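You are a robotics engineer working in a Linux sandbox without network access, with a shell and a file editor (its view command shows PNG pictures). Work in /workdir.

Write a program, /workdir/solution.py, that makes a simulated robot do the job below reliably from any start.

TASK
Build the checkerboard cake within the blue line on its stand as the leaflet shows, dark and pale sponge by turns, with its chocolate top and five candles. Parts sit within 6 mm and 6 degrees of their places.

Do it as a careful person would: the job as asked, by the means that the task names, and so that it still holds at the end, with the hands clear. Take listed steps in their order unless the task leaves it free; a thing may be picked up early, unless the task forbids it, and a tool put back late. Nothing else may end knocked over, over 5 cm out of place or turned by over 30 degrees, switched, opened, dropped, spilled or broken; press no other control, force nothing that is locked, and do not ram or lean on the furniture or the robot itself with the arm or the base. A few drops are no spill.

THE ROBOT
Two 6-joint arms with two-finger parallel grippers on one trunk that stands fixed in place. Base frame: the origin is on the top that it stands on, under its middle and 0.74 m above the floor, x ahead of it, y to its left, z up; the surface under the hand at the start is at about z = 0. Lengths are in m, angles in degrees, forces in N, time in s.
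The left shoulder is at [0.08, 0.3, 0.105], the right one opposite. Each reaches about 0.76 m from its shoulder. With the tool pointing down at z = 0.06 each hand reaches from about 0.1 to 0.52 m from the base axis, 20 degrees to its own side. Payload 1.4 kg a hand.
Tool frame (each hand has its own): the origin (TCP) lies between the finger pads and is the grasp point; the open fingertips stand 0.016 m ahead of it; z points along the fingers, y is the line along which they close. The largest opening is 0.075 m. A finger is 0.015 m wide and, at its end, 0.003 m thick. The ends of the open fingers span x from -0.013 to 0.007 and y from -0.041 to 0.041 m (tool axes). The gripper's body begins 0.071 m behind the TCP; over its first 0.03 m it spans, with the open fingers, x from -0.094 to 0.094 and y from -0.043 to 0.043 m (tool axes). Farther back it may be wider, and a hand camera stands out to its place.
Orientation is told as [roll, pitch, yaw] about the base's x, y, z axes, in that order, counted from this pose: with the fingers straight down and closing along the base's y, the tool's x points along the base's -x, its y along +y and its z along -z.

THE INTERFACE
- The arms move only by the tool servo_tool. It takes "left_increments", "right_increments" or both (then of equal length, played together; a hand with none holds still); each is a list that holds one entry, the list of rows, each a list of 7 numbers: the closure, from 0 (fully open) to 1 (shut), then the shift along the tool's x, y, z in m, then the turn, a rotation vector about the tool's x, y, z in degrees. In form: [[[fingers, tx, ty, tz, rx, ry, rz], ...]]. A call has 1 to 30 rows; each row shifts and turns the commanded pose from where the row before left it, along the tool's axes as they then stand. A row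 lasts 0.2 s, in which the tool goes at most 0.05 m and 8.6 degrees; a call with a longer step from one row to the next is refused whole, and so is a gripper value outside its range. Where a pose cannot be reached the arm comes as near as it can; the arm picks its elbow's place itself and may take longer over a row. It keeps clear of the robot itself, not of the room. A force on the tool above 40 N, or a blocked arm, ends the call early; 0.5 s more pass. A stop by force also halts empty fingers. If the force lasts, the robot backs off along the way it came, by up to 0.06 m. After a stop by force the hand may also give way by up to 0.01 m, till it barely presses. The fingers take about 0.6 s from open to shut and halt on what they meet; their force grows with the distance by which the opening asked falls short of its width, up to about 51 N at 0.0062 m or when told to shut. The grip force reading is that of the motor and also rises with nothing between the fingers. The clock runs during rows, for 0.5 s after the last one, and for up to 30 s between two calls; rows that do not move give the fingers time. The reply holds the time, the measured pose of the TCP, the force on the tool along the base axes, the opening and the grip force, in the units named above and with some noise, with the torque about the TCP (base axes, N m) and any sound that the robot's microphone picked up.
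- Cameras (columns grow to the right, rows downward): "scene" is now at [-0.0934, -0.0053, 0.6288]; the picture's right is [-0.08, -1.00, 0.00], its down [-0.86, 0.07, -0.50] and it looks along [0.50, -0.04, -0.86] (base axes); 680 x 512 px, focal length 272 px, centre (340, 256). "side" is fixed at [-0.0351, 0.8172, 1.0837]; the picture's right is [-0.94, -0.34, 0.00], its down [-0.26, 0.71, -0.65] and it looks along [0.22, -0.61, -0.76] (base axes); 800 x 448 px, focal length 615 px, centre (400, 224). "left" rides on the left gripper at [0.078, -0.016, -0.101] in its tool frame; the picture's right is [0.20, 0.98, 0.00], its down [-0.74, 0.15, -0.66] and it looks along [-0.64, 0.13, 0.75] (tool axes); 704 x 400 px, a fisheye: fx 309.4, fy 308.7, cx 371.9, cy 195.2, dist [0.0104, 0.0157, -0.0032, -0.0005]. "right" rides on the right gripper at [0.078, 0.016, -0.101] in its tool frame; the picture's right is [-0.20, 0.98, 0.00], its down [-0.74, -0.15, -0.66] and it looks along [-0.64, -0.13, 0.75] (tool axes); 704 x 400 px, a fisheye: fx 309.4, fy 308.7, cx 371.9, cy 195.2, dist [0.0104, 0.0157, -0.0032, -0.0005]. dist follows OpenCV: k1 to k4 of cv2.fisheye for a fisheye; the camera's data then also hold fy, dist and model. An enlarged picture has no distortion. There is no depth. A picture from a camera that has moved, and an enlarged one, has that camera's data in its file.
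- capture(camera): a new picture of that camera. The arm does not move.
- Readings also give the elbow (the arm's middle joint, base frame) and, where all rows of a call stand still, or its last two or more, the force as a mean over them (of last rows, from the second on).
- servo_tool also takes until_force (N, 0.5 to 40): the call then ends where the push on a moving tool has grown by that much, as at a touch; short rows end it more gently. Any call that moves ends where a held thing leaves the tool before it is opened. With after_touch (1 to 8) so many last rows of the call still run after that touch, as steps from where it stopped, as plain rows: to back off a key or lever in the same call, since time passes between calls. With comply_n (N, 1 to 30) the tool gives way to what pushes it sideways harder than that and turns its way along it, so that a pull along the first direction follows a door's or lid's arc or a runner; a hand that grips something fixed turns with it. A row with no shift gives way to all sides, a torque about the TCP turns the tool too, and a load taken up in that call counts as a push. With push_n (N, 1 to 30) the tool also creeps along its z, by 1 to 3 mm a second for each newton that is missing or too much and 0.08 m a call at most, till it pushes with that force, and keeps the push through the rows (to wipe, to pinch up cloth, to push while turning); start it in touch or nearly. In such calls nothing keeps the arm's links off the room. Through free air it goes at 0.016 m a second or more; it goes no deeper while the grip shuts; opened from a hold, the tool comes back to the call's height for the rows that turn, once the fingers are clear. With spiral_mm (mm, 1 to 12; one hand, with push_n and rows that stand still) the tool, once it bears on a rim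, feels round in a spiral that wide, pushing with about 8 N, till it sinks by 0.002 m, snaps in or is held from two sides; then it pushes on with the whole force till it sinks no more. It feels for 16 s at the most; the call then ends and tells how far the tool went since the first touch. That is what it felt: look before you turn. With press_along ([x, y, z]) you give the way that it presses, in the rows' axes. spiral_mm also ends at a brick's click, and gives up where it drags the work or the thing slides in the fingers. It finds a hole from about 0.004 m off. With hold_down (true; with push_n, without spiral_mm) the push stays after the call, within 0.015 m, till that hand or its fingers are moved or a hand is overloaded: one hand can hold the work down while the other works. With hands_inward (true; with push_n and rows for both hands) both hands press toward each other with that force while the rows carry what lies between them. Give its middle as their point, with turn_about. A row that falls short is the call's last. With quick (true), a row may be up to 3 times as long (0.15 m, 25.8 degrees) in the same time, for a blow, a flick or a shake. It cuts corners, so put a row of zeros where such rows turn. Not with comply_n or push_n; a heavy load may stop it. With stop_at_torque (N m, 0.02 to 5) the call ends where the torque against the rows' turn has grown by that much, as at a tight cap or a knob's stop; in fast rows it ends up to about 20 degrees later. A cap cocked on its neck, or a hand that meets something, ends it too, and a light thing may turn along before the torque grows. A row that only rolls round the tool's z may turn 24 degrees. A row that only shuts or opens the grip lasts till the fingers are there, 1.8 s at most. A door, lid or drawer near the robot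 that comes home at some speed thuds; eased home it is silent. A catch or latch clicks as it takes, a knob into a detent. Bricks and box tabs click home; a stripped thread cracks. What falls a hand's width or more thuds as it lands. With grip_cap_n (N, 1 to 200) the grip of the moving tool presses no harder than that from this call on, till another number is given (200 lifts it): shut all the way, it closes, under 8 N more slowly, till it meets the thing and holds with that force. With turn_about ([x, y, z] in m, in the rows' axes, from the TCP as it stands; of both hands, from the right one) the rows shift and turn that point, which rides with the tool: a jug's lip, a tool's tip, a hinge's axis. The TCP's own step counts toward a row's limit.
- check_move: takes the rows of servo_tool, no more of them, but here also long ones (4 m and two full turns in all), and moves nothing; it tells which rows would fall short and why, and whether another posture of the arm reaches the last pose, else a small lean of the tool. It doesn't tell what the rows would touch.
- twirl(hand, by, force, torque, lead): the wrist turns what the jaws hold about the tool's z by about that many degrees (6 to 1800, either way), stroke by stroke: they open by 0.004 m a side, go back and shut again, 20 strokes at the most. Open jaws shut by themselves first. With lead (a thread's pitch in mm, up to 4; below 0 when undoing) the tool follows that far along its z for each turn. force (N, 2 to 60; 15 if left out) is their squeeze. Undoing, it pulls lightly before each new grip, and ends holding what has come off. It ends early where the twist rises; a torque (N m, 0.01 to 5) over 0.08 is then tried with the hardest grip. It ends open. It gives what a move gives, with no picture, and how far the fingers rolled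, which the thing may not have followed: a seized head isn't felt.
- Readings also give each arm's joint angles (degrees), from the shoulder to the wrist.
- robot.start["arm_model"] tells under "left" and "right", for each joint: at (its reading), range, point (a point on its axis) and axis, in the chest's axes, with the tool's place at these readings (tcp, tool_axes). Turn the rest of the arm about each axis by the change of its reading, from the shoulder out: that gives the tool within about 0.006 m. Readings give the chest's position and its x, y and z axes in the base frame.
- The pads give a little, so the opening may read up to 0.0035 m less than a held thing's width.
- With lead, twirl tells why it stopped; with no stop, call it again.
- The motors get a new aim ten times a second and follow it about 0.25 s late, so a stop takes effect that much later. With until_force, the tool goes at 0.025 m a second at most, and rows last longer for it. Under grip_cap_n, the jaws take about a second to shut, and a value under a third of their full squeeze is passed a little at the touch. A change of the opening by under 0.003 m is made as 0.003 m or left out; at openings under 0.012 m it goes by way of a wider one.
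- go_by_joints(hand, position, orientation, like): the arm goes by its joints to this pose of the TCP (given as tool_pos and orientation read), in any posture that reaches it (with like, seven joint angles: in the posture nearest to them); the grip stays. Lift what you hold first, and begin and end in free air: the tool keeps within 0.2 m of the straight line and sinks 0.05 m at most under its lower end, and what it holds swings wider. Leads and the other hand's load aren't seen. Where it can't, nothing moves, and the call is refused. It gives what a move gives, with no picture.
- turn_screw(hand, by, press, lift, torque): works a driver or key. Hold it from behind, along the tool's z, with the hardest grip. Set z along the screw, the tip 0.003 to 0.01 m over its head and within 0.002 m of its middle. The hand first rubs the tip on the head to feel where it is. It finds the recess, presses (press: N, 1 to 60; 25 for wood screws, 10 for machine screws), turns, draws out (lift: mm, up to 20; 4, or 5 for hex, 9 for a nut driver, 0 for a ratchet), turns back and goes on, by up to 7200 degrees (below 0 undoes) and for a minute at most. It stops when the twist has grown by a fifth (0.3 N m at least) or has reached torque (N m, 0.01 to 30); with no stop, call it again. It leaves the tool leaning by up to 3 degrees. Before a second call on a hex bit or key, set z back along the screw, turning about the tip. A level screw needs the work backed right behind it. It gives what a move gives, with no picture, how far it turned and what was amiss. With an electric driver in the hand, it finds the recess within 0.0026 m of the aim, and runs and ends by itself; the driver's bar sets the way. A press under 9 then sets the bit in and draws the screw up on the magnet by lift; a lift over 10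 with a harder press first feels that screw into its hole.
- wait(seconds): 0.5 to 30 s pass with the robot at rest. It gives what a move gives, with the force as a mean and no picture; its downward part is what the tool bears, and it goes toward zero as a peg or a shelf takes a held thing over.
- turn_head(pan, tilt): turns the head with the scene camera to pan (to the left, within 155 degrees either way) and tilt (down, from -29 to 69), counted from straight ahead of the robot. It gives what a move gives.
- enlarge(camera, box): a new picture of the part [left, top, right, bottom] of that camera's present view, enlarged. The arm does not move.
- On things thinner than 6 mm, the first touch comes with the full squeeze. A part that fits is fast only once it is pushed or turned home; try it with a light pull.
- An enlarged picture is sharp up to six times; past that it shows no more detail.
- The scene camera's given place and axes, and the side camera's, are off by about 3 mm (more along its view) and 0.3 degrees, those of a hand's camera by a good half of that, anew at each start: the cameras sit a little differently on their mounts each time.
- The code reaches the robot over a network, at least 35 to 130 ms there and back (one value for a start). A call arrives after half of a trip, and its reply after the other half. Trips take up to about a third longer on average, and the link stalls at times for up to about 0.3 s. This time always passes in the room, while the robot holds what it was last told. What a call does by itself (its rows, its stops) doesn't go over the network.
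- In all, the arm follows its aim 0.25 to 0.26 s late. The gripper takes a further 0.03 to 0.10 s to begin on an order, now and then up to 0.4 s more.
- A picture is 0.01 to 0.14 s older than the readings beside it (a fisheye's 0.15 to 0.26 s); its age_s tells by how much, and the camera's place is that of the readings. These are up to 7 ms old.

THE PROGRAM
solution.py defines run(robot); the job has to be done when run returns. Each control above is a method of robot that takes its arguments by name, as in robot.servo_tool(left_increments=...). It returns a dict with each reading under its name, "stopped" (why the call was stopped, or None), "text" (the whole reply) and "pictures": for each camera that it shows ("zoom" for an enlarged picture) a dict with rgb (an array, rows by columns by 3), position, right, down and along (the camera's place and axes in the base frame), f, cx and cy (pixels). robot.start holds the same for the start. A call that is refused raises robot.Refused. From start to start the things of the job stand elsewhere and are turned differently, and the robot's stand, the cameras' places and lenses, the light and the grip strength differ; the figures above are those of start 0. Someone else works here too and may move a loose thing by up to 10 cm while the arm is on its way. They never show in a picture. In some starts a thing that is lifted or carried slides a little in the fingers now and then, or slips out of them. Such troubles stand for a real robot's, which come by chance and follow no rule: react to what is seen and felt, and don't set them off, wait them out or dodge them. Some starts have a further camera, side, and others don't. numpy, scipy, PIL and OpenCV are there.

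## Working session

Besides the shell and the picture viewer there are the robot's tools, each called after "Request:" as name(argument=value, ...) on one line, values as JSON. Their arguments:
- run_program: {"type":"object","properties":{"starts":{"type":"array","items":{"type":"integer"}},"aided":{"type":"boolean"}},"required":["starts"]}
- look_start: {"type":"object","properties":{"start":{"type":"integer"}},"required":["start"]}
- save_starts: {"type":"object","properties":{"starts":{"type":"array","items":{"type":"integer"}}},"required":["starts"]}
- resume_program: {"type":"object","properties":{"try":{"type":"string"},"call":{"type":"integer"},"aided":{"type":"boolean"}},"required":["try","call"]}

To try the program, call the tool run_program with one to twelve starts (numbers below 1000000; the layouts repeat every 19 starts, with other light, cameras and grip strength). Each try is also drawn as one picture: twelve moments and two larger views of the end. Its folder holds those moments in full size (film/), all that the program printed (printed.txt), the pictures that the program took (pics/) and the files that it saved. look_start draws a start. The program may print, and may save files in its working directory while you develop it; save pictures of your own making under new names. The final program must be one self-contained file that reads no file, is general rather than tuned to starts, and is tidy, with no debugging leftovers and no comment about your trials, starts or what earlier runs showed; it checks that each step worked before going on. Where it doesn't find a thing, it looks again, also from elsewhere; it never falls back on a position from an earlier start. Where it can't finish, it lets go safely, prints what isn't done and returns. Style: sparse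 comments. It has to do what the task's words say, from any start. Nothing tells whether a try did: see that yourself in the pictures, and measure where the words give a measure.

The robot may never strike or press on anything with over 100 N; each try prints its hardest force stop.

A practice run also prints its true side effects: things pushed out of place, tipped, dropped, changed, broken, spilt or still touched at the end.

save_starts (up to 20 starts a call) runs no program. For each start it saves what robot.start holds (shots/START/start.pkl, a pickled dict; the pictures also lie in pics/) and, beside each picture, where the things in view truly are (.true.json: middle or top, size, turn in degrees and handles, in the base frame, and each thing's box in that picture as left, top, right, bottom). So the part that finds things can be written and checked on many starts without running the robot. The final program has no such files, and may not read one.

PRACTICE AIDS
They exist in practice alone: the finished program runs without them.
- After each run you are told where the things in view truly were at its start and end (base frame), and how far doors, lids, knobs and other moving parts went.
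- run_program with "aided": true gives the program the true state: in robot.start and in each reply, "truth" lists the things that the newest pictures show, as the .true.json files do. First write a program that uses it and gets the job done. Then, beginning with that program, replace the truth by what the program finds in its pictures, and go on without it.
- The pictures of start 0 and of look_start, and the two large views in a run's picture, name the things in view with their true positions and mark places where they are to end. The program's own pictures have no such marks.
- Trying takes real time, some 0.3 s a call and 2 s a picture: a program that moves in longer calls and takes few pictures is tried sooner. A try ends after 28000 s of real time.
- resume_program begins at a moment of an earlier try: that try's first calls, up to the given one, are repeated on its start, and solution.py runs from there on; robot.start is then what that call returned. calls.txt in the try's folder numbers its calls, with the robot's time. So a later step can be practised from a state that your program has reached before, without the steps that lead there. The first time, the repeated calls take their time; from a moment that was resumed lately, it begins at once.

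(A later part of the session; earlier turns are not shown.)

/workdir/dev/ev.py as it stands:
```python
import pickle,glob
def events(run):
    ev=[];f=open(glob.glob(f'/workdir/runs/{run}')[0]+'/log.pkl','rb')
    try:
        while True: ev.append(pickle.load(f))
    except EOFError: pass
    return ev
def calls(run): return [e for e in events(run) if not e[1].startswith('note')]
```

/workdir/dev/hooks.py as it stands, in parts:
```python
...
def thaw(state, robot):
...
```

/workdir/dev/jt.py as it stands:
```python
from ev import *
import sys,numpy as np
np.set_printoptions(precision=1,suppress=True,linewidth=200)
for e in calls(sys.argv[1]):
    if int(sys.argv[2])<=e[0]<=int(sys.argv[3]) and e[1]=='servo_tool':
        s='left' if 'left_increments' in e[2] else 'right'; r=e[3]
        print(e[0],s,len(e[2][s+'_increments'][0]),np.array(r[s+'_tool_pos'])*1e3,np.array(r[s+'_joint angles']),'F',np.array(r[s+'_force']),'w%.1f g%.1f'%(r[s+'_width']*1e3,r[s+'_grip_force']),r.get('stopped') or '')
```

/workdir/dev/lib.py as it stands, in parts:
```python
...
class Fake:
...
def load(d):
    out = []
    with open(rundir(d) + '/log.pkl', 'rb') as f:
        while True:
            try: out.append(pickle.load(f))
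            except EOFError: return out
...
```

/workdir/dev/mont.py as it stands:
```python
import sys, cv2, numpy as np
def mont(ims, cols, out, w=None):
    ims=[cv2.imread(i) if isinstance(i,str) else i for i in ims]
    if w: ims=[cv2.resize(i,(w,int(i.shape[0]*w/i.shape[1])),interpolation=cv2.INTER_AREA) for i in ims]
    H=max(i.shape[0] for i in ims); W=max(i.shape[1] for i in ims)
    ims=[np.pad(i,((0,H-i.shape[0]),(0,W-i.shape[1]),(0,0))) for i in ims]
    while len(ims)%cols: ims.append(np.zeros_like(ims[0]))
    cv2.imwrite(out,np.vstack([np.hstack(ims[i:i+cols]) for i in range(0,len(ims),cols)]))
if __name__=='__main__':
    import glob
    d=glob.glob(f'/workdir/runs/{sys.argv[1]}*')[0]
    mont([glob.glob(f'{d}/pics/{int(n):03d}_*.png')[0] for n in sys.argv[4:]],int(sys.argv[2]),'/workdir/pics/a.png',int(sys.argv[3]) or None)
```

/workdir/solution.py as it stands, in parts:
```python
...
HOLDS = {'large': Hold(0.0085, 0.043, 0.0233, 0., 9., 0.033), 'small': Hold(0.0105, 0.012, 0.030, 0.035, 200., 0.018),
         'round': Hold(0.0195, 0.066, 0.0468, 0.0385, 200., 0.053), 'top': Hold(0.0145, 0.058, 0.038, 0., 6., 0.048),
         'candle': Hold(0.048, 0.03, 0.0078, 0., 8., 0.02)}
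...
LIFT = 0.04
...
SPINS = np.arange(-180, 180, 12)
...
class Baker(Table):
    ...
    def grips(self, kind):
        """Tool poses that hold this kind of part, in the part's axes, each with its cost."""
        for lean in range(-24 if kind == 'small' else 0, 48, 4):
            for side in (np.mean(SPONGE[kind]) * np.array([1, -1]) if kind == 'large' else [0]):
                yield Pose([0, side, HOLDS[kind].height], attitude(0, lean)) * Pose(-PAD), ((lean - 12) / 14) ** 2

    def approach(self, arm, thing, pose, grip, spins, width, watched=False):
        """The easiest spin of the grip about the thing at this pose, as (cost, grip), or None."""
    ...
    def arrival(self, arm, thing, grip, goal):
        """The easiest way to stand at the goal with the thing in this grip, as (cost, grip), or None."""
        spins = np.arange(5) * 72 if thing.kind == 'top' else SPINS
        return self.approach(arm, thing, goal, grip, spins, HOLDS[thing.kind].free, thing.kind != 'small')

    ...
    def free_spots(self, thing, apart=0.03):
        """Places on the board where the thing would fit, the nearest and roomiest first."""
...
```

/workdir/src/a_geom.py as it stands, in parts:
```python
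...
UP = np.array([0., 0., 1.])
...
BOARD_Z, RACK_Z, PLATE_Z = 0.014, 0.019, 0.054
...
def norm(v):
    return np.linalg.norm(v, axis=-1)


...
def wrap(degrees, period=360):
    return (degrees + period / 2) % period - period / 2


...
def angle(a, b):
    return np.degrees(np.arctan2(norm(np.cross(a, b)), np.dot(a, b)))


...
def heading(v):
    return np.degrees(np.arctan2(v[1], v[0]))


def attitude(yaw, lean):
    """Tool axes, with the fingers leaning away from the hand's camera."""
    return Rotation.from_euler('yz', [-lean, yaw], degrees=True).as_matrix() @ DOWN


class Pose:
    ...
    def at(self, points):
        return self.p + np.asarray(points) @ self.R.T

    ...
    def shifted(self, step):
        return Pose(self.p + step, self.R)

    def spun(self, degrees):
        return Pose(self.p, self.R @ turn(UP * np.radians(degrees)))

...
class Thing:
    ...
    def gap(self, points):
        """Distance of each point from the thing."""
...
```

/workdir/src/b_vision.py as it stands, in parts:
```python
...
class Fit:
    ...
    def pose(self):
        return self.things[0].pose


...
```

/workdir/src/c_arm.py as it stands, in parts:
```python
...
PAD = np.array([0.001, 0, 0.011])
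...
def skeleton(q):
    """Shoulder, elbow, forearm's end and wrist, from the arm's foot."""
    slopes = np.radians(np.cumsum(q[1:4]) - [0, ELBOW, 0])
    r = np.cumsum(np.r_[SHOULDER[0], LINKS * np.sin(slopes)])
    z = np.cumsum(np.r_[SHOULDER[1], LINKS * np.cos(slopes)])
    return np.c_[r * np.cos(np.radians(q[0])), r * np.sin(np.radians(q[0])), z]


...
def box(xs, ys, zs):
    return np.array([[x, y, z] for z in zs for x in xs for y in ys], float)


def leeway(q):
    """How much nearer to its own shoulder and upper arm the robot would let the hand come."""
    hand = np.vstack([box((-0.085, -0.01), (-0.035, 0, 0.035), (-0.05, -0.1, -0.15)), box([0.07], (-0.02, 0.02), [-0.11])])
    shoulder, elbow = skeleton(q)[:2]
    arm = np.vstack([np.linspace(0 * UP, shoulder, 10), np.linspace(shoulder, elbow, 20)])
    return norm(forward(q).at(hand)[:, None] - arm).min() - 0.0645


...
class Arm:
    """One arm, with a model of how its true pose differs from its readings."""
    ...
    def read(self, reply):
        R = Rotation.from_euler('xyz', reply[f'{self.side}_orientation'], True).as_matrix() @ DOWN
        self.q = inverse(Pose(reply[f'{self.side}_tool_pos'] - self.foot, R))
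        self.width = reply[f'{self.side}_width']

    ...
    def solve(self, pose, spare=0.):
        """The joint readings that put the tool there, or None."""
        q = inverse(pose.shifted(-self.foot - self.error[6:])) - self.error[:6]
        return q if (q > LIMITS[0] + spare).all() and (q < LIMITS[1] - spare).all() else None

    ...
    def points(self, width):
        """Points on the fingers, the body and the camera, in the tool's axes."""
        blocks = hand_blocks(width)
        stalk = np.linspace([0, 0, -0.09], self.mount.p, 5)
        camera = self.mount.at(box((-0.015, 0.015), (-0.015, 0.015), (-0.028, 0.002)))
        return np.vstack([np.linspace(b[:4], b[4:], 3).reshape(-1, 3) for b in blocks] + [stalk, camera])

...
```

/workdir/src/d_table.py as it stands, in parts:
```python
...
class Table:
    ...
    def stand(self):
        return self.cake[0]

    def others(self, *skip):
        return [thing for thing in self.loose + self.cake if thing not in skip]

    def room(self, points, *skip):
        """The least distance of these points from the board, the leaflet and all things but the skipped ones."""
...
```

```bash
cd /workdir/dev; time python3 t27.py; python3 - <<'E'
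from lib import *
from ev import calls
arm=Arm(Fake(1),'right'); left=Arm(Fake(1),'left')
for e in calls('029_start1'):
    if e[0] in (165,167,168,170,173) and e[1]=='servo_tool':
        r=e[3]; left.read(r); arm.read(r)
        hand = np.vstack([box((-0.085, -0.01), (-0.035, 0, 0.035), (-0.05, -0.1, -0.15)), box([0.07], (-0.02, 0.02), [-0.11])])
        X=left.pose.at(hand); S=skeleton(arm.q)+arm.foot
        A=np.vstack([np.linspace(arm.foot,S[0],10),np.linspace(S[0],S[1],20)])
        d=norm(X[:,None]-A); i,j=np.unravel_index(d.argmin(),d.shape)
        print(e[0],d.min(),hand[i],X[i],A[j],arm.q, [k for k in r if 'reach' in k], 'tcp',norm(left.pose.p-A).min())
E
```

```text
[0.15, -0.3, 0.0] 0
    right now (np.float64(2.2), 0, 0, 0, [-12.0, -30.0, 150.0, 60.0, 0.0, -24.0])
    left now (np.float64(245.5), 44, 0, 0, [-81.0, 49.0, 68.0, 19.0, -2.0, -2.0])
    right neg (np.float64(16.0), -24, 0, 0, [-27.0, -2.0, 142.0, 63.0, 8.0, -19.0])
    left neg (np.float64(245.5), 44, 0, 0, [-81.0, 49.0, 68.0, 19.0, -2.0, -2.0])
    right side10 (np.float64(14.2), -8, 10, 0, [-5.0, -15.0, 144.0, 62.0, -5.0, -30.0])
    left side10 (np.float64(247.7), 44, -10, 0, [-82.0, 48.0, 70.0, 17.0, 0.0, -10.0])
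    right side20 (np.float64(23.6), -8, 20, 0, [9.0, -8.0, 142.0, 64.0, -12.0, -33.0])
    left side20 (np.float64(254.1), 44, -20, 0, [-83.0, 46.0, 75.0, 11.0, 2.0, -17.0])
    right wall (np.float64(16.6), 0, 0, 0.036, [6.0, -25.0, 148.0, 57.0, 0.0, -30.0])
    left wall (np.float64(245.7), 44, 0, -0.036, [-85.0, 49.0, 68.0, 19.0, 1.0, 1.0])
[0.169, -0.298, 0.007] 9
    right now (np.float64(3.2), 0, 0, 0, [-12.0, -38.0, 151.0, 58.0, 2.0, -24.0])
    left now (np.float64(247.9), 44, 0, 0, [-82.0, 48.0, 70.0, 17.0, 5.0, -8.0])
    right neg (np.float64(17.7), -24, 0, 0, [-27.0, -9.0, 142.0, 62.0, 12.0, -18.0])
    left neg (np.float64(247.9), 44, 0, 0, [-82.0, 48.0, 70.0, 17.0, 5.0, -8.0])
    right side10 (np.float64(15.4), -8, 10, 0, [-5.0, -22.0, 145.0, 60.0, -4.0, -31.0])
    left side10 (np.float64(250.6), 44, -10, 0, [-83.0, 47.0, 72.0, 15.0, 7.0, -16.0])
    right side20 (np.float64(25.1), -8, 20, 0, [10.0, -15.0, 142.0, 62.0, -14.0, -35.0])
    left side20 (np.float64(256.9), 44, -20, 0, [-84.0, 45.0, 77.0, 9.0, 9.0, -24.0])
    right wall (np.float64(18.9), 0, 0, 0.036, [7.0, -33.0, 149.0, 55.0, -1.0, -31.0])
    left wall (np.float64(247.5), 44, 0, -0.036, [-86.0, 48.0, 70.0, 17.0, 8.0, -5.0])
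[0.183, -0.316, 0.009] 12
    right now (np.float64(10.7), 0, 0, 0, [-24.0, -37.0, 151.0, 55.0, 5.0, -25.0])
    left now (np.float64(243.7), 44, 0, 0, [-81.0, 52.0, 61.0, 21.0, 7.0, -10.0])
    right neg (np.float64(25.3), -24, 0, 0, [-38.0, -8.0, 141.0, 61.0, 16.0, -18.0])
    left neg (np.float64(243.7), 44, 0, 0, [-81.0, 52.0, 61.0, 21.0, 7.0, -10.0])
    right side10 (np.float64(23.1), -8, 10, 0, [-17.0, -22.0, 144.0, 58.0, -1.0, -31.0])
    left side10 (np.float64(247.0), 44, -10, 0, [-83.0, 52.0, 64.0, 18.0, 9.0, -18.0])
    right side20 (np.float64(33.2), -8, 20, 0, [-2.0, -16.0, 141.0, 61.0, -12.0, -34.0])
    left side20 (np.float64(254.2), 44, -20, 0, [-84.0, 50.0, 69.0, 11.0, 10.0, -26.0])
    right wall (np.float64(28.2), 0, 0, 0.036, [-5.0, -32.0, 148.0, 53.0, 1.0, -31.0])
    left wall (np.float64(243.7), 44, 0, -0.036, [-85.0, 53.0, 62.0, 20.0, 9.0, -8.0])
[0.206, -0.309, 0.013] 17
    right now (np.float64(18.9), 0, 0, 0, [-19.0, -38.0, 151.0, 51.0, 6.0, -29.0])
    left now (np.float64(247.7), 44, 0, 0, [-80.0, 51.0, 65.0, 17.0, 9.0, -15.0])
    right neg (np.float64(34.2), -24, 0, 0, [-35.0, -10.0, 141.0, 58.0, 19.0, -21.0])
    left neg (np.float64(247.7), 44, 0, 0, [-80.0, 51.0, 65.0, 17.0, 9.0, -15.0])
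    right side10 (np.float64(32.6), -8, 10, 0, [-14.0, -23.0, 143.0, 55.0, 0.0, -34.0])
    left side10 (np.float64(250.7), 44, -10, 0, [-82.0, 50.0, 67.0, 14.0, 11.0, -23.0])
    right side20 (np.float64(43.5), -8, 20, 0, [0.0, -16.0, 139.0, 58.0, -12.0, -37.0])
    left side20 (np.float64(257.2), 44, -20, 0, [-82.0, 48.0, 73.0, 7.0, 13.0, -31.0])
    right wall (np.float64(39.7), 0, 0, 0.036, [-2.0, -33.0, 147.0, 49.0, 1.0, -34.0])
    left wall (np.float64(247.4), 44, 0, -0.036, [-84.0, 51.0, 66.0, 16.0, 12.0, -12.0])
[0.217, -0.297, 0.014] 0
    right now (np.float64(58.4), 0, 0, 0, [-9.0, -15.0, 138.0, 57.0, 0.0, -39.0])
    left now (np.float64(238.1), 44, 0, 0, [-76.0, 51.0, 60.0, 25.0, 3.0, 3.0])
    right neg (np.float64(75.3), -24, 0, 0, [-19.0, 8.0, 127.0, 67.0, 11.0, -27.0])
    left neg (np.float64(238.1), 44, 0, 0, [-76.0, 51.0, 60.0, 25.0, 3.0, 3.0])
    right side10 (np.float64(72.6), -8, 10, 0, [-3.0, -1.0, 129.0, 64.0, -4.0, -33.0])
    left side10 (np.float64(240.6), 44, -10, 0, [-77.0, 51.0, 62.0, 23.0, 5.0, -5.0])
    right side20 (np.float64(82.3), -8, 20, 0, [3.0, 6.0, 125.0, 68.0, -11.0, -39.0])
    left side20 (np.float64(247.8), 44, 20, 0, [-74.0, 48.0, 69.0, 16.0, -2.0, 18.0])
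    right wall (np.float64(83.4), 0, 0, 0.036, [2.0, -9.0, 134.0, 55.0, 0.0, -38.0])
    left wall (np.float64(238.9), 44, 0, 0.036, [-72.0, 51.0, 61.0, 24.0, -0.0, -0.0])
[0.19, -0.362, 0.009] 12
    right now (np.float64(29.5), 0, 0, 0, [-45.0, -28.0, 148.0, 52.0, 8.0, -28.0])
    right neg (np.float64(43.1), -24, 0, 0, [-58.0, -1.0, 138.0, 60.0, 20.0, -21.0])
    right side10 (np.float64(42.6), -8, 10, 0, [-40.0, -14.0, 140.0, 57.0, 3.0, -31.0])
    right side20 (np.float64(52.0), -8, 20, 0, [-27.0, -9.0, 136.0, 60.0, -7.0, -33.0])
    left side20 (np.float64(230.7), 44, 20, 0, [-81.0, 64.0, 42.0, 24.0, 12.0, 14.0])
    right wall (np.float64(48.8), 0, 0, 0.036, [-34.0, -24.0, 144.0, 50.0, 7.0, -38.0])
165 0.053641799033835126 [-0.01 -0.04 -0.05] [ 0.12 -0.29  0.14] [ 0.07 -0.31  0.13] [-37.6  -19.33 102.87  61.18  -2.2   -0.57] [] tcp 0.08887544548416303
167 0.05152550208271155 [-0.01 -0.04 -0.05] [ 0.12 -0.28  0.12] [ 0.07 -0.31  0.12] [-37.6  -19.33 102.87  61.18  -2.2   -0.57] [] tcp 0.09103704569510113
168 0.052515280240174406 [-0.01 -0.04 -0.05] [ 0.12 -0.28  0.12] [ 0.07 -0.31  0.12] [-37.6  -19.33 102.87  61.18  -2.2   -0.57] [] tcp 0.09238135409371898
170 0.05113607374681304 [-0.01 -0.04 -0.05] [ 0.12 -0.28  0.11] [ 0.08 -0.31  0.1 ] [-37.6  -19.33 102.87  61.18  -2.2   -0.57] ['left hand out of reach, approached as far as the arm can'] tcp 0.09481461183110138
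173 0.051190422283327264 [-0.01 -0.04 -0.05] [ 0.12 -0.28  0.11] [ 0.08 -0.31  0.1 ] [-37.6  -19.33 102.87  61.18  -2.2   -0.57] ['left hand out of reach, approached as far as the arm can'] tcp 0.09482615152352811
real	0m8.157s
user	0m8.246s
sys	0m0.068s
```

```bash
cd /workdir/dev; cat >> lib.py <<'E'
def states(run):
    return [(e[0], e[2]['state']) for e in load(run) if e[1] == 'note:state']
E
python3 - <<'E'
from lib import *
S=states('029_start13'); print([(n,len(s['cake'])-1) for n,s in S])
b=thaw(S[-1][1],Fake(13))
for t in b.loose: print(t,t.pose.p*1e3,angle(t.pose.axis,UP))
print(b.middle,b.ends,b.stand.pose.p)
t=[t for t in b.loose if (t.kind,t.tone)==('small','dark')][0]
goal=b.goal()
for arm in b.arms:
    for grip,cost in b.grips('small'):
        pick=b.approach(arm,t,t.pose,grip,SPINS,HOLDS['small'].ready)
        place=pick and b.arrival(arm,t,pick[1],goal)
        print(arm.side,round(angle(grip.axis,-UP)),round(cost,1),pick and round(pick[0],1),place and round(place[0],1))
print([s.p*1e3 for s in b.free_spots(t,.07)[:10]])
E
```

```text
[(12, 0), (24, 0), (50, 1), (76, 2), (89, 2), (115, 3), (144, 4), (155, 4), (165, 4)]
dark round [ 305.42 -211.34   14.  ] 8.633555297636585e-18
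dark top [ 437.54 -380.72   14.  ] 4.2416488170870226e-17
dark large ring [441.83 141.63  14.  ] 1.5957938260218956e-17
pale round [ 391.95 -213.34   14.  ] 1.4219833088092396e-16
dark small ring [ 188.3  -314.52    3.58] 11.645199350483157
pale small ring [ 274.37 -436.77   14.  ] 5.260406817702689e-17
candle [ 241.   -155.55   19.  ] 0.0
candle [235.    27.45  19.  ] 0.0
candle [ 247.   -112.05   19.  ] 0.0
candle [238.   -64.05  19.  ] 0.0
candle [238.   -19.05  19.  ] 0.0
0.40974011515415365 [np.float64(-0.4368790411676566), np.float64(-0.38075602269349673), np.float64(-0.31477725195702794), np.float64(-0.21139826909926207), np.float64(-0.21062973875558855), np.float64(-0.20785102859842014), np.float64(-0.15540608595367567), np.float64(-0.10890608595367589), np.float64(-0.06390608595367585), np.float64(-0.05240608595367606), np.float64(-0.018906085953675808), np.float64(0.027593914046323942), np.float64(0.14155639290593505), np.float64(0.14483693973671585), np.float64(0.3047477644865074), np.float64(0.3062875824691665)] [ 0.41 -0.05  0.05]
right 24 6.6 None None
right 20 5.2 None None
right 16 4.0 None None
right 12 2.9 None None
right 8 2.0 None None
right 4 1.3 None None
right 0 0.7 None None
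right 4 0.3 None None
right 8 0.1 None None
right 12 0.0 None None
right 16 0.1 None None
right 20 0.3 None None
right 24 0.7 None None
right 28 1.3 None None
right 32 2.0 None None
right 36 2.9 None None
right 40 4.0 None None
right 44 5.2 None None
left 24 6.6 None None
left 20 5.2 None None
left 16 4.0 None None
left 12 2.9 None None
left 8 2.0 None None
left 4 1.3 None None
left 0 0.7 None None
left 4 0.3 None None
left 8 0.1 None None
left 12 0.0 None None
left 16 0.1 None None
left 20 0.3 None None
left 24 0.7 None None
left 28 1.3 None None
left 32 2.0 None None
left 36 2.9 None None
left 40 4.0 None None
left 44 5.2 None None
[array([ 257.14, -306.88,   14.  ]), array([ 327.14, -296.88,   14.  ]), array([277.14, 123.12,  14.  ]), array([257.14, 193.12,  14.  ]), array([327.14,  73.12,  14.  ]), array([317.14, 233.12,  14.  ]), array([257.14, 273.12,  14.  ]), array([367.14, 283.12,  14.  ]), array([437.14, 293.12,  14.  ])]
```

```bash
cd /workdir/dev; python3 - <<'E'
from lib import *
S=states('029_start13')
b=thaw(S[-1][1],Fake(13))
t=[t for t in b.loose if (t.kind,t.tone)==('small','dark')][0]
print(t.pose.axis, b.arms[0].error, b.arms[0].foot)
arm=b.arms[0]; points=arm.points(.03)
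for lean in (-24,-16,-8,0):
    grip=Pose([0,0,.0105],attitude(0,lean))*Pose(-PAD)
    for spin in SPINS:
        tool=t.pose.spun(spin)*grip
        if abs(wrap(heading(tool.axis - tool.R[:, 0]) - heading(t.pose.p - arm.foot))) < 110:
            j=[arm.solve(tool,3),arm.solve(tool.shifted(LIFT*t.pose.axis),1.5)]
            if j[0] is not None and j[1] is not None and min(leeway(q) for q in j)>.008:
                X=tool.at(points); x,_,z=X.T
                g=[(th.gap(X).min(),str(th),points[th.gap(X).argmin()]) for th in b.others(t)+b.fixed]
                print(lean,spin,j[0].round(),'play %.1f'%(1e3*min(leeway(q) for q in j)),'room %.1f'%(1e3*b.room(X,t)),'board %.1f'%(1e3*np.hypot(np.maximum(b.middle - 0.21 - x, 0), np.maximum(z - BOARD_Z, 0)).min()),min(g,key=lambda a:a[0]))
E
```

```text
[-0.2  -0.01  0.98] [ 1.23  0.81 -1.06  3.31 -1.94  1.98  0.01  0.01  0.  ] [ 0.06 -0.3   0.  ]
```

```bash
cd /workdir/dev; python3 - <<'E'
from lib import *
S=states('029_start13')
b=thaw(S[-1][1],Fake(13))
t=[t for t in b.loose if (t.kind,t.tone)==('small','dark')][0]
arm=b.arms[0]; points=arm.points(.03)
for lean in (-24,-16,-8,0):
    grip=Pose([0,0,.0105],attitude(0,lean))*Pose(-PAD)
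    for spin in SPINS:
        tool=t.pose.spun(spin)*grip
        if abs(wrap(heading(tool.axis - tool.R[:, 0]) - heading(t.pose.p - arm.foot))) < 110:
            j=[arm.solve(tool,3),arm.solve(tool.shifted(LIFT*t.pose.axis),1.5)]
            if j[0] is not None and j[1] is not None:
                print(lean,spin,j[0].round(),'play',[round(1e3*leeway(q),1) for q in j])
E
```

```text
-24 -144 [-91. -29. 165.  58.  32. -50.] play [np.float64(-34.2), np.float64(-27.5)]
-24 -132 [-83. -23. 161.  55.  31. -46.] play [np.float64(-19.8), np.float64(-20.3)]
-24 -120 [-75. -19. 158.  54.  30. -42.] play [np.float64(-9.5), np.float64(-10.7)]
-24 -108 [-68. -15. 154.  54.  28. -37.] play [np.float64(1.6), np.float64(0.6)]
-24 -96 [-61. -12. 151.  54.  26. -32.] play [np.float64(6.3), np.float64(6.6)]
-24 -84 [-54. -10. 148.  54.  23. -28.] play [np.float64(1.3), np.float64(2.2)]
-24 -72 [-48.  -8. 145.  55.  20. -23.] play [np.float64(-2.8), np.float64(-1.3)]
-24 -60 [-41.  -7. 143.  56.  17. -18.] play [np.float64(-5.4), np.float64(-3.5)]
-24 -48 [-34.  -6. 141.  56.  14. -14.] play [np.float64(-6.4), np.float64(-4.1)]
-24 -36 [-28.  -5. 139.  57.  11.  -9.] play [np.float64(-5.7), np.float64(-3.2)]
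-24 -24 [-21.  -5. 139.  57.   8.  -5.] play [np.float64(-3.2), np.float64(-0.6)]
-24 -12 [-14.  -6. 138.  57.   4.  -0.] play [np.float64(0.6), np.float64(3.2)]
-24 0 [ -8.  -6. 139.  57.   1.   4.] play [np.float64(-1.8), np.float64(0.6)]
-24 12 [ -1.  -7. 139.  56.  -2.   9.] play [np.float64(-6.6), np.float64(-3.7)]
-24 24 [  6.  -8. 141.  56.  -6.  13.] play [np.float64(-9.7), np.float64(-6.4)]
-24 36 [ 13. -10. 143.  55.  -9.  18.] play [np.float64(-11.1), np.float64(-7.4)]
-24 48 [ 20. -12. 145.  55. -12.  22.] play [np.float64(-10.1), np.float64(-6.5)]
-24 60 [ 26. -15. 148.  54. -15.  27.] play [np.float64(-6.8), np.float64(-3.9)]
-24 72 [ 34. -18. 151.  54. -18.  31.] play [np.float64(-1.6), np.float64(-0.1)]
-24 84 [ 41. -21. 155.  53. -21.  36.] play [np.float64(-1.6), np.float64(-5.8)]
-24 96 [ 48. -25. 158.  54. -24.  40.] play [np.float64(-13.8), np.float64(-15.6)]
-24 108 [ 56. -30. 162.  56. -26.  44.] play [np.float64(-24.8), np.float64(-26.4)]
-24 120 [ 65. -36. 165.  59. -27.  47.] play [np.float64(-37.3), np.float64(-34.7)]
-16 -132 [-75. -36. 162.  57.  27. -57.] play [np.float64(-18.6), np.float64(-15.5)]
-16 -120 [-69. -31. 159.  55.  25. -51.] play [np.float64(-13.8), np.float64(-9.6)]
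-16 -108 [-63. -27. 156.  54.  24. -45.] play [np.float64(-6.0), np.float64(-2.1)]
-16 -96 [-57. -23. 153.  53.  22. -39.] play [np.float64(3.6), np.float64(3.3)]
-16 -84 [-51. -20. 151.  53.  20. -33.] play [np.float64(5.0), np.float64(6.5)]
-16 -72 [-45. -18. 149.  53.  18. -28.] play [np.float64(-3.7), np.float64(-0.7)]
-16 -60 [-39. -17. 147.  53.  15. -22.] play [np.float64(-11.2), np.float64(-6.6)]
-16 -48 [-33. -16. 145.  53.  13. -16.] play [np.float64(-16.8), np.float64(-10.4)]
-16 -36 [-27. -15. 144.  54.  10. -11.] play [np.float64(-19.3), np.float64(-11.8)]
-16 -24 [-21. -15. 143.  54.   7.  -6.] play [np.float64(-18.2), np.float64(-10.4)]
-16 -12 [-15. -15. 143.  54.   5.  -0.] play [np.float64(-13.9), np.float64(-6.3)]
-16 0 [ -8. -16. 143.  54.   2.   5.] play [np.float64(-16.7), np.float64(-9.2)]
-16 12 [ -2. -17. 144.  53.  -1.  11.] play [np.float64(-21.3), np.float64(-13.0)]
-16 24 [  4. -18. 145.  53.  -4.  16.] play [np.float64(-22.1), np.float64(-13.7)]
-16 36 [ 10. -20. 147.  53.  -7.  22.] play [np.float64(-18.9), np.float64(-11.3)]
-16 48 [ 16. -22. 149.  53.  -9.  27.] play [np.float64(-12.4), np.float64(-6.1)]
-16 60 [ 22. -25. 151.  53. -12.  33.] play [np.float64(-3.9), np.float64(0.9)]
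-16 72 [ 29. -28. 154.  53. -14.  38.] play [np.float64(1.2), np.float64(-1.4)]
-16 84 [ 35. -32. 156.  54. -16.  44.] play [np.float64(-9.7), np.float64(-8.6)]
-16 96 [ 41. -37. 159.  55. -18.  50.] play [np.float64(-18.9), np.float64(-14.7)]
-16 108 [ 47. -42. 162.  58. -20.  56.] play [np.float64(-24.6), np.float64(-21.1)]
-16 120 [ 53. -49. 164.  62. -22.  62.] play [np.float64(-27.4), np.float64(-24.4)]
-8 -120 [-60. -41. 159.  57.  19. -63.] play [np.float64(-14.3), np.float64(-6.0)]
-8 -108 [-56. -37. 157.  55.  18. -55.] play [np.float64(-10.6), np.float64(-4.4)]
-8 -96 [-51. -34. 155.  53.  17. -48.] play [np.float64(-4.5), np.float64(-0.8)]
-8 -84 [-46. -31. 154.  53.  15. -40.] play [np.float64(3.1), np.float64(4.6)]
-8 -72 [-41. -29. 152.  52.  14. -33.] play [np.float64(-1.4), np.float64(2.4)]
-8 -60 [-36. -27. 150.  52.  12. -27.] play [np.float64(-13.4), np.float64(-8.1)]
-8 -48 [-31. -26. 149.  51.  11. -20.] play [np.float64(-24.3), np.float64(-16.6)]
-8 -36 [-26. -25. 148.  51.   9. -13.] play [np.float64(-32.7), np.float64(-21.7)]
-8 -24 [-20. -25. 148.  51.   7.  -7.] play [np.float64(-34.9), np.float64(-21.8)]
-8 -12 [-15. -25. 148.  51.   5.  -0.] play [np.float64(-29.8), np.float64(-16.9)]
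-8 0 [-10. -26. 148.  51.   3.   6.] play [np.float64(-33.0), np.float64(-20.7)]
-8 12 [ -4. -26. 148.  51.   1.  13.] play [np.float64(-37.0), np.float64(-23.4)]
-8 24 [  1. -28. 149.  51.  -1.  20.] play [np.float64(-32.8), np.float64(-20.7)]
-8 36 [  6. -30. 150.  51.  -3.  26.] play [np.float64(-23.0), np.float64(-13.5)]
-8 48 [ 11. -32. 152.  52.  -5.  33.] play [np.float64(-10.7), np.float64(-3.7)]
-8 60 [ 17. -35. 154.  53.  -7.  40.] play [np.float64(1.7), np.float64(1.8)]
-8 72 [ 21. -38. 155.  54.  -8.  47.] play [np.float64(-7.3), np.float64(-5.6)]
-8 84 [ 26. -42. 157.  55. -10.  55.] play [np.float64(-14.9), np.float64(-11.1)]
-8 96 [ 30. -46. 159.  57. -11.  63.] play [np.float64(-19.9), np.float64(-13.8)]
-8 108 [ 33. -51. 161.  60. -12.  71.] play [np.float64(-21.2), np.float64(-13.3)]
0 -120 [-47. -48. 159.  58.  10. -77.] play [np.float64(-11.2), np.float64(-5.1)]
0 -108 [-45. -45. 158.  56.  10. -67.] play [np.float64(-11.9), np.float64(-5.9)]
0 -96 [-42. -43. 157.  54.  10. -58.] play [np.float64(-10.1), np.float64(-4.3)]
0 -84 [-39. -41. 156.  53.   9. -49.] play [np.float64(-6.0), np.float64(-0.6)]
0 -72 [-35. -39. 155.  52.   9. -40.] play [np.float64(-0.3), np.float64(4.7)]
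0 -60 [-32. -38. 154.  51.   8. -32.] play [np.float64(-11.6), np.float64(-6.8)]
0 -48 [-28. -37. 153.  50.   7. -24.] play [np.float64(-27.5), np.float64(-20.0)]
0 -36 [-24. -36. 153.  50.   7. -16.] play [np.float64(-42.9), np.float64(-30.5)]
0 -24 [-20. -36. 152.  49.   6.  -8.] play [np.float64(-52.5), np.float64(-34.3)]
0 -12 [-15. -36. 152.  49.   5.  -0.] play [np.float64(-44.2), np.float64(-28.8)]
0 0 [-11. -36. 152.  49.   4.   8.] play [np.float64(-49.8), np.float64(-33.1)]
0 12 [ -7. -37. 153.  50.   4.  16.] play [np.float64(-51.4), np.float64(-34.0)]
0 24 [ -3. -38. 153.  50.   3.  24.] play [np.float64(-37.7), np.float64(-26.0)]
0 36 [  1. -39. 154.  51.   2.  32.] play [np.float64(-21.7), np.float64(-13.4)]
0 48 [  4. -41. 155.  52.   1.  40.] play [np.float64(-5.8), np.float64(1.0)]
0 60 [  8. -43. 156.  53.   1.  49.] play [np.float64(-7.7), np.float64(-3.1)]
0 72 [ 11. -46. 157.  55.  -0.  58.] play [np.float64(-13.3), np.float64(-8.7)]
0 84 [ 13. -49. 158.  56.  -1.  68.] play [np.float64(-16.6), np.float64(-12.3)]
0 96 [ 15. -52. 159.  59.  -1.  78.] play [np.float64(-17.0), np.float64(-13.1)]
0 108 [ 15. -55. 160.  61.  -1.  90.] play [np.float64(-14.4), np.float64(-11.1)]
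```

```bash
cd /workdir/dev; python3 - <<'E'
from lib import *
S=states('029_start13')
b=thaw(S[-1][1],Fake(13))
t=[t for t in b.loose if (t.kind,t.tone)==('small','dark')][0]
arm=b.arms[1]; points=arm.points(.03); print(arm.error*np.repeat([1,1e3],[6,3]))
for lean in (36,40,44,48,52):
    grip=Pose([0,0,.0105],attitude(0,lean))*Pose(-PAD)
    for spin in SPINS:
        tool=t.pose.spun(spin)*grip
        if abs(wrap(heading(tool.axis - tool.R[:, 0]) - heading(t.pose.p - arm.foot))) < 110:
            j=[arm.solve(tool,3),arm.solve(tool.shifted(LIFT*t.pose.axis),1.5)]
            if j[0] is not None and j[1] is not None and min(leeway(q) for q in j)>.008:
                X=tool.at(points); x,_,z=X.T
                g=[(round(th.gap(X).min()*1e3,1),str(th),points[th.gap(X).argmin()]) for th in b.others(t)+b.fixed]
                print(lean,spin,j[0].round(),'room %.1f'%(1e3*b.room(X,t)),'z %.1f'%(z.min()*1e3),'board %.1f'%(1e3*np.hypot(np.maximum(b.middle - 0.21 - x, 0), np.maximum(z - BOARD_Z, 0)).min()),min(g,key=lambda a:a[0]))
E
```

```text
[  0.5   -0.58  -0.55  -0.79  -1.2   -0.45 -11.74   3.17  -1.5 ]
40 -84 [-80.  60.  47.  33.   7. -10.] room 0.0 z 2.7 board 0.0 (np.float64(12.2), 'post', array([-0.09, -0.04, -0.1 ]))
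40 -72 [-82.  60.  48.  32.  16.   0.] room 0.0 z 2.8 board 0.0 (np.float64(15.1), 'post', array([ 0.01, -0.04, -0.08]))
40 -60 [-84.  63.  43.  35.  25.  11.] room -0.9 z 3.0 board 0.0 (np.float64(-0.9), 'post', array([ 0.01, -0.04, -0.1 ]))
44 -108 [-76.  61.  44.  37. -12. -31.] room 0.0 z 2.9 board 0.0 (np.float64(2.4), 'holder', array([ 0.11, -0.01, -0.11]))
44 -96 [-78.  57.  54.  28.  -3. -21.] room 0.0 z 2.7 board 0.0 (np.float64(8.8), 'post', array([-0.09, -0.04, -0.1 ]))
44 -84 [-80.  55.  58.  23.   6. -11.] room 0.0 z 2.6 board 0.0 (np.float64(8.2), 'post', array([-0.09, -0.04, -0.1 ]))
44 -72 [-82.  55.  59.  21.  16.  -1.] room 0.0 z 2.7 board 0.0 (np.float64(11.2), 'post', array([-0.09, -0.04, -0.1 ]))
44 -60 [-84.  57.  55.  24.  26.   9.] room 0.0 z 3.0 board 0.0 (np.float64(1.1), 'post', array([ 0.01, -0.04, -0.1 ]))
44 -48 [-86.  62.  47.  31.  35.  21.] room -16.0 z 3.4 board 0.0 (np.float64(-16.0), 'post', array([ 0.01, -0.04, -0.1 ]))
48 -108 [-76.  57.  54.  28. -14. -31.] room -8.8 z 2.8 board 0.0 (np.float64(-8.8), 'holder', array([ 0.11, -0.01, -0.11]))
48 -96 [-78.  53.  63.  19.  -5. -21.] room 0.0 z 2.6 board 0.0 (np.float64(10.5), 'post', array([-0.09, -0.04, -0.1 ]))
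48 -84 [-80.  52.  67.  13.   5. -11.] room 0.0 z 2.6 board 0.0 (np.float64(6.1), 'post', array([-0.09, -0.04, -0.1 ]))
48 -72 [-82.  52.  68.  12.  16.  -2.] room 0.0 z 2.7 board 0.0 (np.float64(5.5), 'post', array([-0.09, -0.04, -0.1 ]))
48 -60 [-84.  54.  64.  14.  27.   8.] room -2.1 z -2.1 board 0.0 (np.float64(2.7), 'post', array([ 0.01, -0.04, -0.08]))
48 -48 [-86.  58.  57.  20.  37.  18.] room -15.6 z -7.2 board 0.0 (np.float64(-15.6), 'post', array([ 0.01, -0.04, -0.1 ]))
52 -120 [-73.  60.  48.  35. -26. -42.] room -5.6 z 3.1 board 0.0 (np.float64(-5.6), 'holder', array([ 0.1 , -0.04, -0.11]))
52 -108 [-75.  54.  62.  20. -17. -31.] room 0.0 z 2.8 board 0.0 (np.float64(0.1), 'holder', array([ 0.11, -0.01, -0.11]))
52 -96 [-77.  50.  70.  10.  -7. -21.] room 0.0 z 2.6 board 0.0 (np.float64(12.2), 'post', array([-0.09, -0.04, -0.08]))
52 -84 [-80.  49.  74.   5.   4. -12.] room -1.0 z -1.0 board 0.0 (np.float64(6.1), 'post', array([-0.09, -0.04, -0.1 ]))
52 -72 [-82.  50.  75.   3.  16.  -3.] room -7.4 z -7.4 board 0.0 (np.float64(1.5), 'post', array([-0.09, -0.04, -0.1 ]))
52 -60 [-85.  52.  72.   4.  27.   6.] room -13.1 z -13.1 board 0.0 (np.float64(1.7), 'post', array([-0.09, -0.04, -0.1 ]))
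52 -48 [-87.  56.  65.  10.  38.  16.] room -18.4 z -18.4 board 0.0 (np.float64(-14.5), 'post', array([ 0.01, -0.04, -0.1 ]))
52 -36 [-88.  62.  52.  22.  48.  28.] room -29.5 z -23.0 board 1.4 (np.float64(-29.5), 'post', array([ 0.01, -0.04, -0.1 ]))
```

```bash
cd /workdir/dev; python3 jt.py 029_start1 213 218; python3 m.py 029_start1 2 700 68 85; cat m.py | head -20
```

```text
213 left 10 [315.2 187.8 141.7] [ 31.  -28.3   0.  130.3  36.8 110.6  34.6] F [ 0.4 -0.6  0.9] w11.6 g0.1 
214 left 30 [ 284.4 -271.2  178.6] [ 72.8  58.6   0.   15.9  56.8 107.7   6.4] F [-1.1  1.9  0.1] w11.6 g0.1 
215 left 13 [ 276.2 -275.9  174.8] [ 73.7  59.3   0.   15.3  56.9 107.7   6.3] F [ 0.5  1.1 -0.1] w11.6 g0.1 
from lib import *
# m.py RUN cols width k... : k counts the pictures as the notes do
def pic(run,k):
    return pics(run)[k-1]
if __name__=='__main__':
    mont([pic(sys.argv[1],int(k)) for k in sys.argv[4:]],int(sys.argv[2]),'/workdir/pics/a.png',int(sys.argv[3]) or None)
```

View /workdir/pics/a.png

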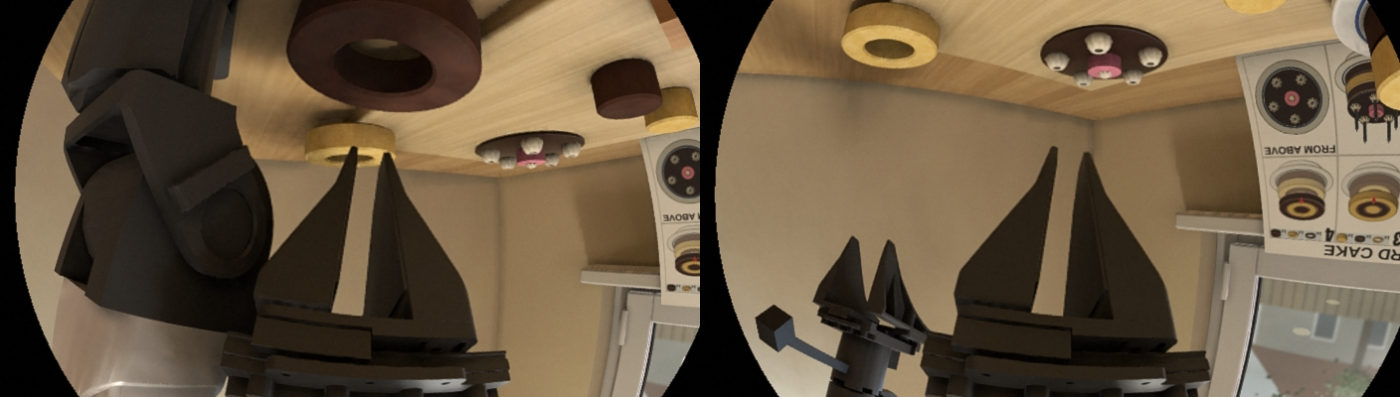

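```bash
cd /workdir; grep -n "PLAN\|TROUBLE" runs/029_start9/notes.txt | cut -c1-120; L=$(grep -n TROUBLE runs/029_start9/notes.txt | head -1 | cut -d: -f1); sed -n "$((L-22)),$((L+12))p" runs/029_start9/notes.txt | cut -c1-230
```

```text
34:c16 p10 [108s cpu 8] PLAN dark large ring right 1.8 lean 20.0 None
50:c28 p16 [206s cpu 11] PLAN dark large ring right 0.94 lean 20.0 None
107:c72 p32 [573s cpu 15] PLAN pale small ring right 0.0 lean 12.0 None
144:c102 p42 [827s cpu 16] PLAN dark round right 0.15 lean 12.0 None
180:c129 p52 [995s cpu 18] PLAN pale large ring right 2.37 lean 32.0 None
209:c156 p62 [1139s cpu 20] PLAN dark small ring right 0.01 lean 12.0 None
245:c184 p72 [1270s cpu 22] PLAN pale round right 0.25 lean 16.0 None
299:c222 p85 [1425s cpu 24] PLAN dark large ring left 3.61 lean 32.0 None
311:c235 p91 [1464s cpu 27] PLAN dark large ring left 2.38 lean 32.0 None
344:c265 p102 [1561s cpu 28] PLAN pale small ring right 0.09 lean 16.0 None
386:c297 p113 [1649s cpu 30] PLAN dark round right 0.39 lean 20.0 None
427:c327 p124 TROUBLE the dark round has not stayed in its place
453:c338 p129 TROUBLE no dark round is within reach
479:c348 p134 TROUBLE no dark round is within reach
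505:c358 p139 TROUBLE no dark round is within reach
c315 p119     off [-0.8  0.9 -3.2] [ 0.1  0.1  0.6 -0.4  0.2 -0.1] [-0.1 -0.3  0.5  0.4  0.3  0.3]
c316 p119     off [ 0.6 -0.2  0.5] [-0.1 -0.1  0.  -0.1  0.1 -0.1] [-0.1 -0.3  0.9  0.2  0.4  0.2]
c317 p120   held 0.83 65.45 [-0.1  0.2  0.1] [ 1.2 -0.6] [0.4 0.2 0.3] 38.7 0.83 | true [ 418. -119.  150.] t2 miss [ 1.1 -2.6  1. ]
c317 p120   cake 0.82 85.71 [ 0.8 -0.7  0.1] [1.  0.4] [0.3 0.2 0.2] | true [ 417. -120.   34.] t0 miss [ 0.3 -3.1  0.4]
c317 p120   last 0.89 48.14 [ 0.1 -0.1 -0. ] rel [ 0.3 -0.6 52. ] -0.0 [0.2 0.2 0. ] | true [ 418. -121.  119.] t0 miss [ 1.2 -2.   0.4]
c319 p121   cake 0.81 260.63 [-4.3  0.6  3.8] [ 0.  -0.1] [0.3 0.1 0.4] | true [ 417. -120.   34.] t0 miss [-3.6 -2.3  4.2]
c319 p121   last 0.84 48.76 [ 0.9 -0.1 -0. ] rel [ 1.2 -0.6 52. ] 0.0 [0.2 0.1 0. ] | true [ 418. -121.  119.] t0 miss [-3.3 -2.1  4.2]
c319 p121   cross 0.92 60.46 gap [-0.3  0.1 -0.3 -0. ] step [ 0.   0.1 -0.4] parallax 28.13 0.82
c319 p121  error [-0.7  1.5  0.3] 1.04 | true rel [ 0.  2. 31.] t2
c320 p121     off [-0.  -0.   0.6] [ 0.   0.  -0.2  0.2 -0.1  0.2] [-0.1 -0.3  0.9  0.1  0.5  0.2]
c321 p122   held 0.84 57.04 [-0.   0.1  0.1] [1.2 0.1] [0.4 0.2 0.4] 38.7 0.83 | true [ 419. -121.  151.] t1 miss [ 0.4 -2.1  0.3]
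c321 p122   cake 0.86 89.25 [-0.1  0.4  0.1] [1.  0.5] [0.3 0.2 0.2] | true [ 417. -120.   34.] t0 miss [ 0.2 -2.6  0.5]
c321 p122   last 0.87 46.13 [-0.1  0.   0. ] rel [ 0.2 -0.5 52. ] -0.0 [0.3 0.2 0. ] | true [ 418. -121.  119.] t0 miss [ 0.9 -1.5  0.5]
c321 p122  error [-0.1 -0.7  0.4] 0.4 | true rel [ 1.  0. 32.] t1
c322 p122     eased [-0.7 -0.2 -0. ] [-0.   0.  -0.   0.2 -0.  -0.3]
c323 p123   held 0.27 12.61 [ 0.  -0.3 -0.2] [ 1.2 -0.8] [0.5 0.3 0.4] 38.7 0.83 | true [ 418. -120.  133.] t21 miss [ 0.5 -3.3  2.6]
c323 p123   cake 0.8 94.77 [ 1.5 -0.5 -0.2] [0.  0.1] [0.2 0.2 0.2] | true [ 417. -120.   34.] t0 miss [ 2.1 -3.   0.3]
c323 p123   last 0.5 34.59 [ 1.4  1.  -0. ] rel [ 1.7  0.4 52. ] -0.0 [0.2 0.2 0. ] | true [ 419. -120.  119.] t0 miss [ 1.7 -2.4  0.3]
c323 p123  down [-2.5 -0.6 -0. ] 1.49 16.0 | true rel [-1.  0. 14.] t21
c327 p124   cake 0.63 115.15 [-0.9 -0.5 -0.9] [0.3 0.1] [0.3 0.2 0.2] | true [ 417. -120.   34.] t0 miss [ 1.1 -3.5 -0.7]
c327 p124   last 0.84 80.28 [-0.3  0.1  0. ] rel [ 1.3  0.5 52. ] -0.0 [0.1 0.1 0. ] | true [ 419. -120.  119.] t0 miss [ 0.8 -2.8 -0.7]
c327 p124   seat 0.12 7.16 [ 0.1 -0.  10.8] 3.59 [100.   85.4 100. ] | true [ 418. -120.  133.] t21 miss [ 2.1 -3.6 -3.9]
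c327 p124 TROUBLE the dark round has not stayed in its place
c330 p125   stand 0.79 275.21 [ 413.8 -122.3   58.7] | true [ 417. -120.   34.] t0 miss [-3.2 -2.2  4.7]
c332 p126   cake 0.86 299.35 [-4.7  0.9  4.8] [-0.  -0.2] [0.3 0.1 0.3] | true [ 417. -120.   34.] t0 miss [-3.8 -2.2  4.8]
c332 p126   last 0.58 57.0 [ 0.4 -0.1  0. ] rel [ 1.7  0.4 52. ] -0.0 [0.1 0.1 0. ] | true [ 419. -120.  119.] t0 miss [-4.2 -2.   4.8]
c332 p126   seat 0.32 18.78 [ 0.  -0.   8.3] 2.04 [100.   91.9 100. ] | true [ 418. -120.  133.] t21 miss [ 0.5 -2.7 -5.7]
c332 p126   stray? 0.91 40.0 [ 0.3  5.7 15.9] 28.03 | true [ 418. -120.  133.] t21 miss [ 0.8 -3.1  0.4]
c332 p126   review dark large ring 1.0
c332 p126   review pale small ring 0.99
c334 p127   candle? [ 244.  -224.6   19. ] 0.98 0.79 89.53
c334 p127   candle? [ 245.5 -179.6   19. ] 0.93 0.74 83.07
c334 p127   candle? [ 244.  -133.1   19. ] 0.93 0.76 88.1
c334 p127   candle? [244.  -41.6  19. ] 0.9 0.75 86.58
c334 p127   candle? [245.5 -88.1  19. ] 0.84 0.78 87.15
```

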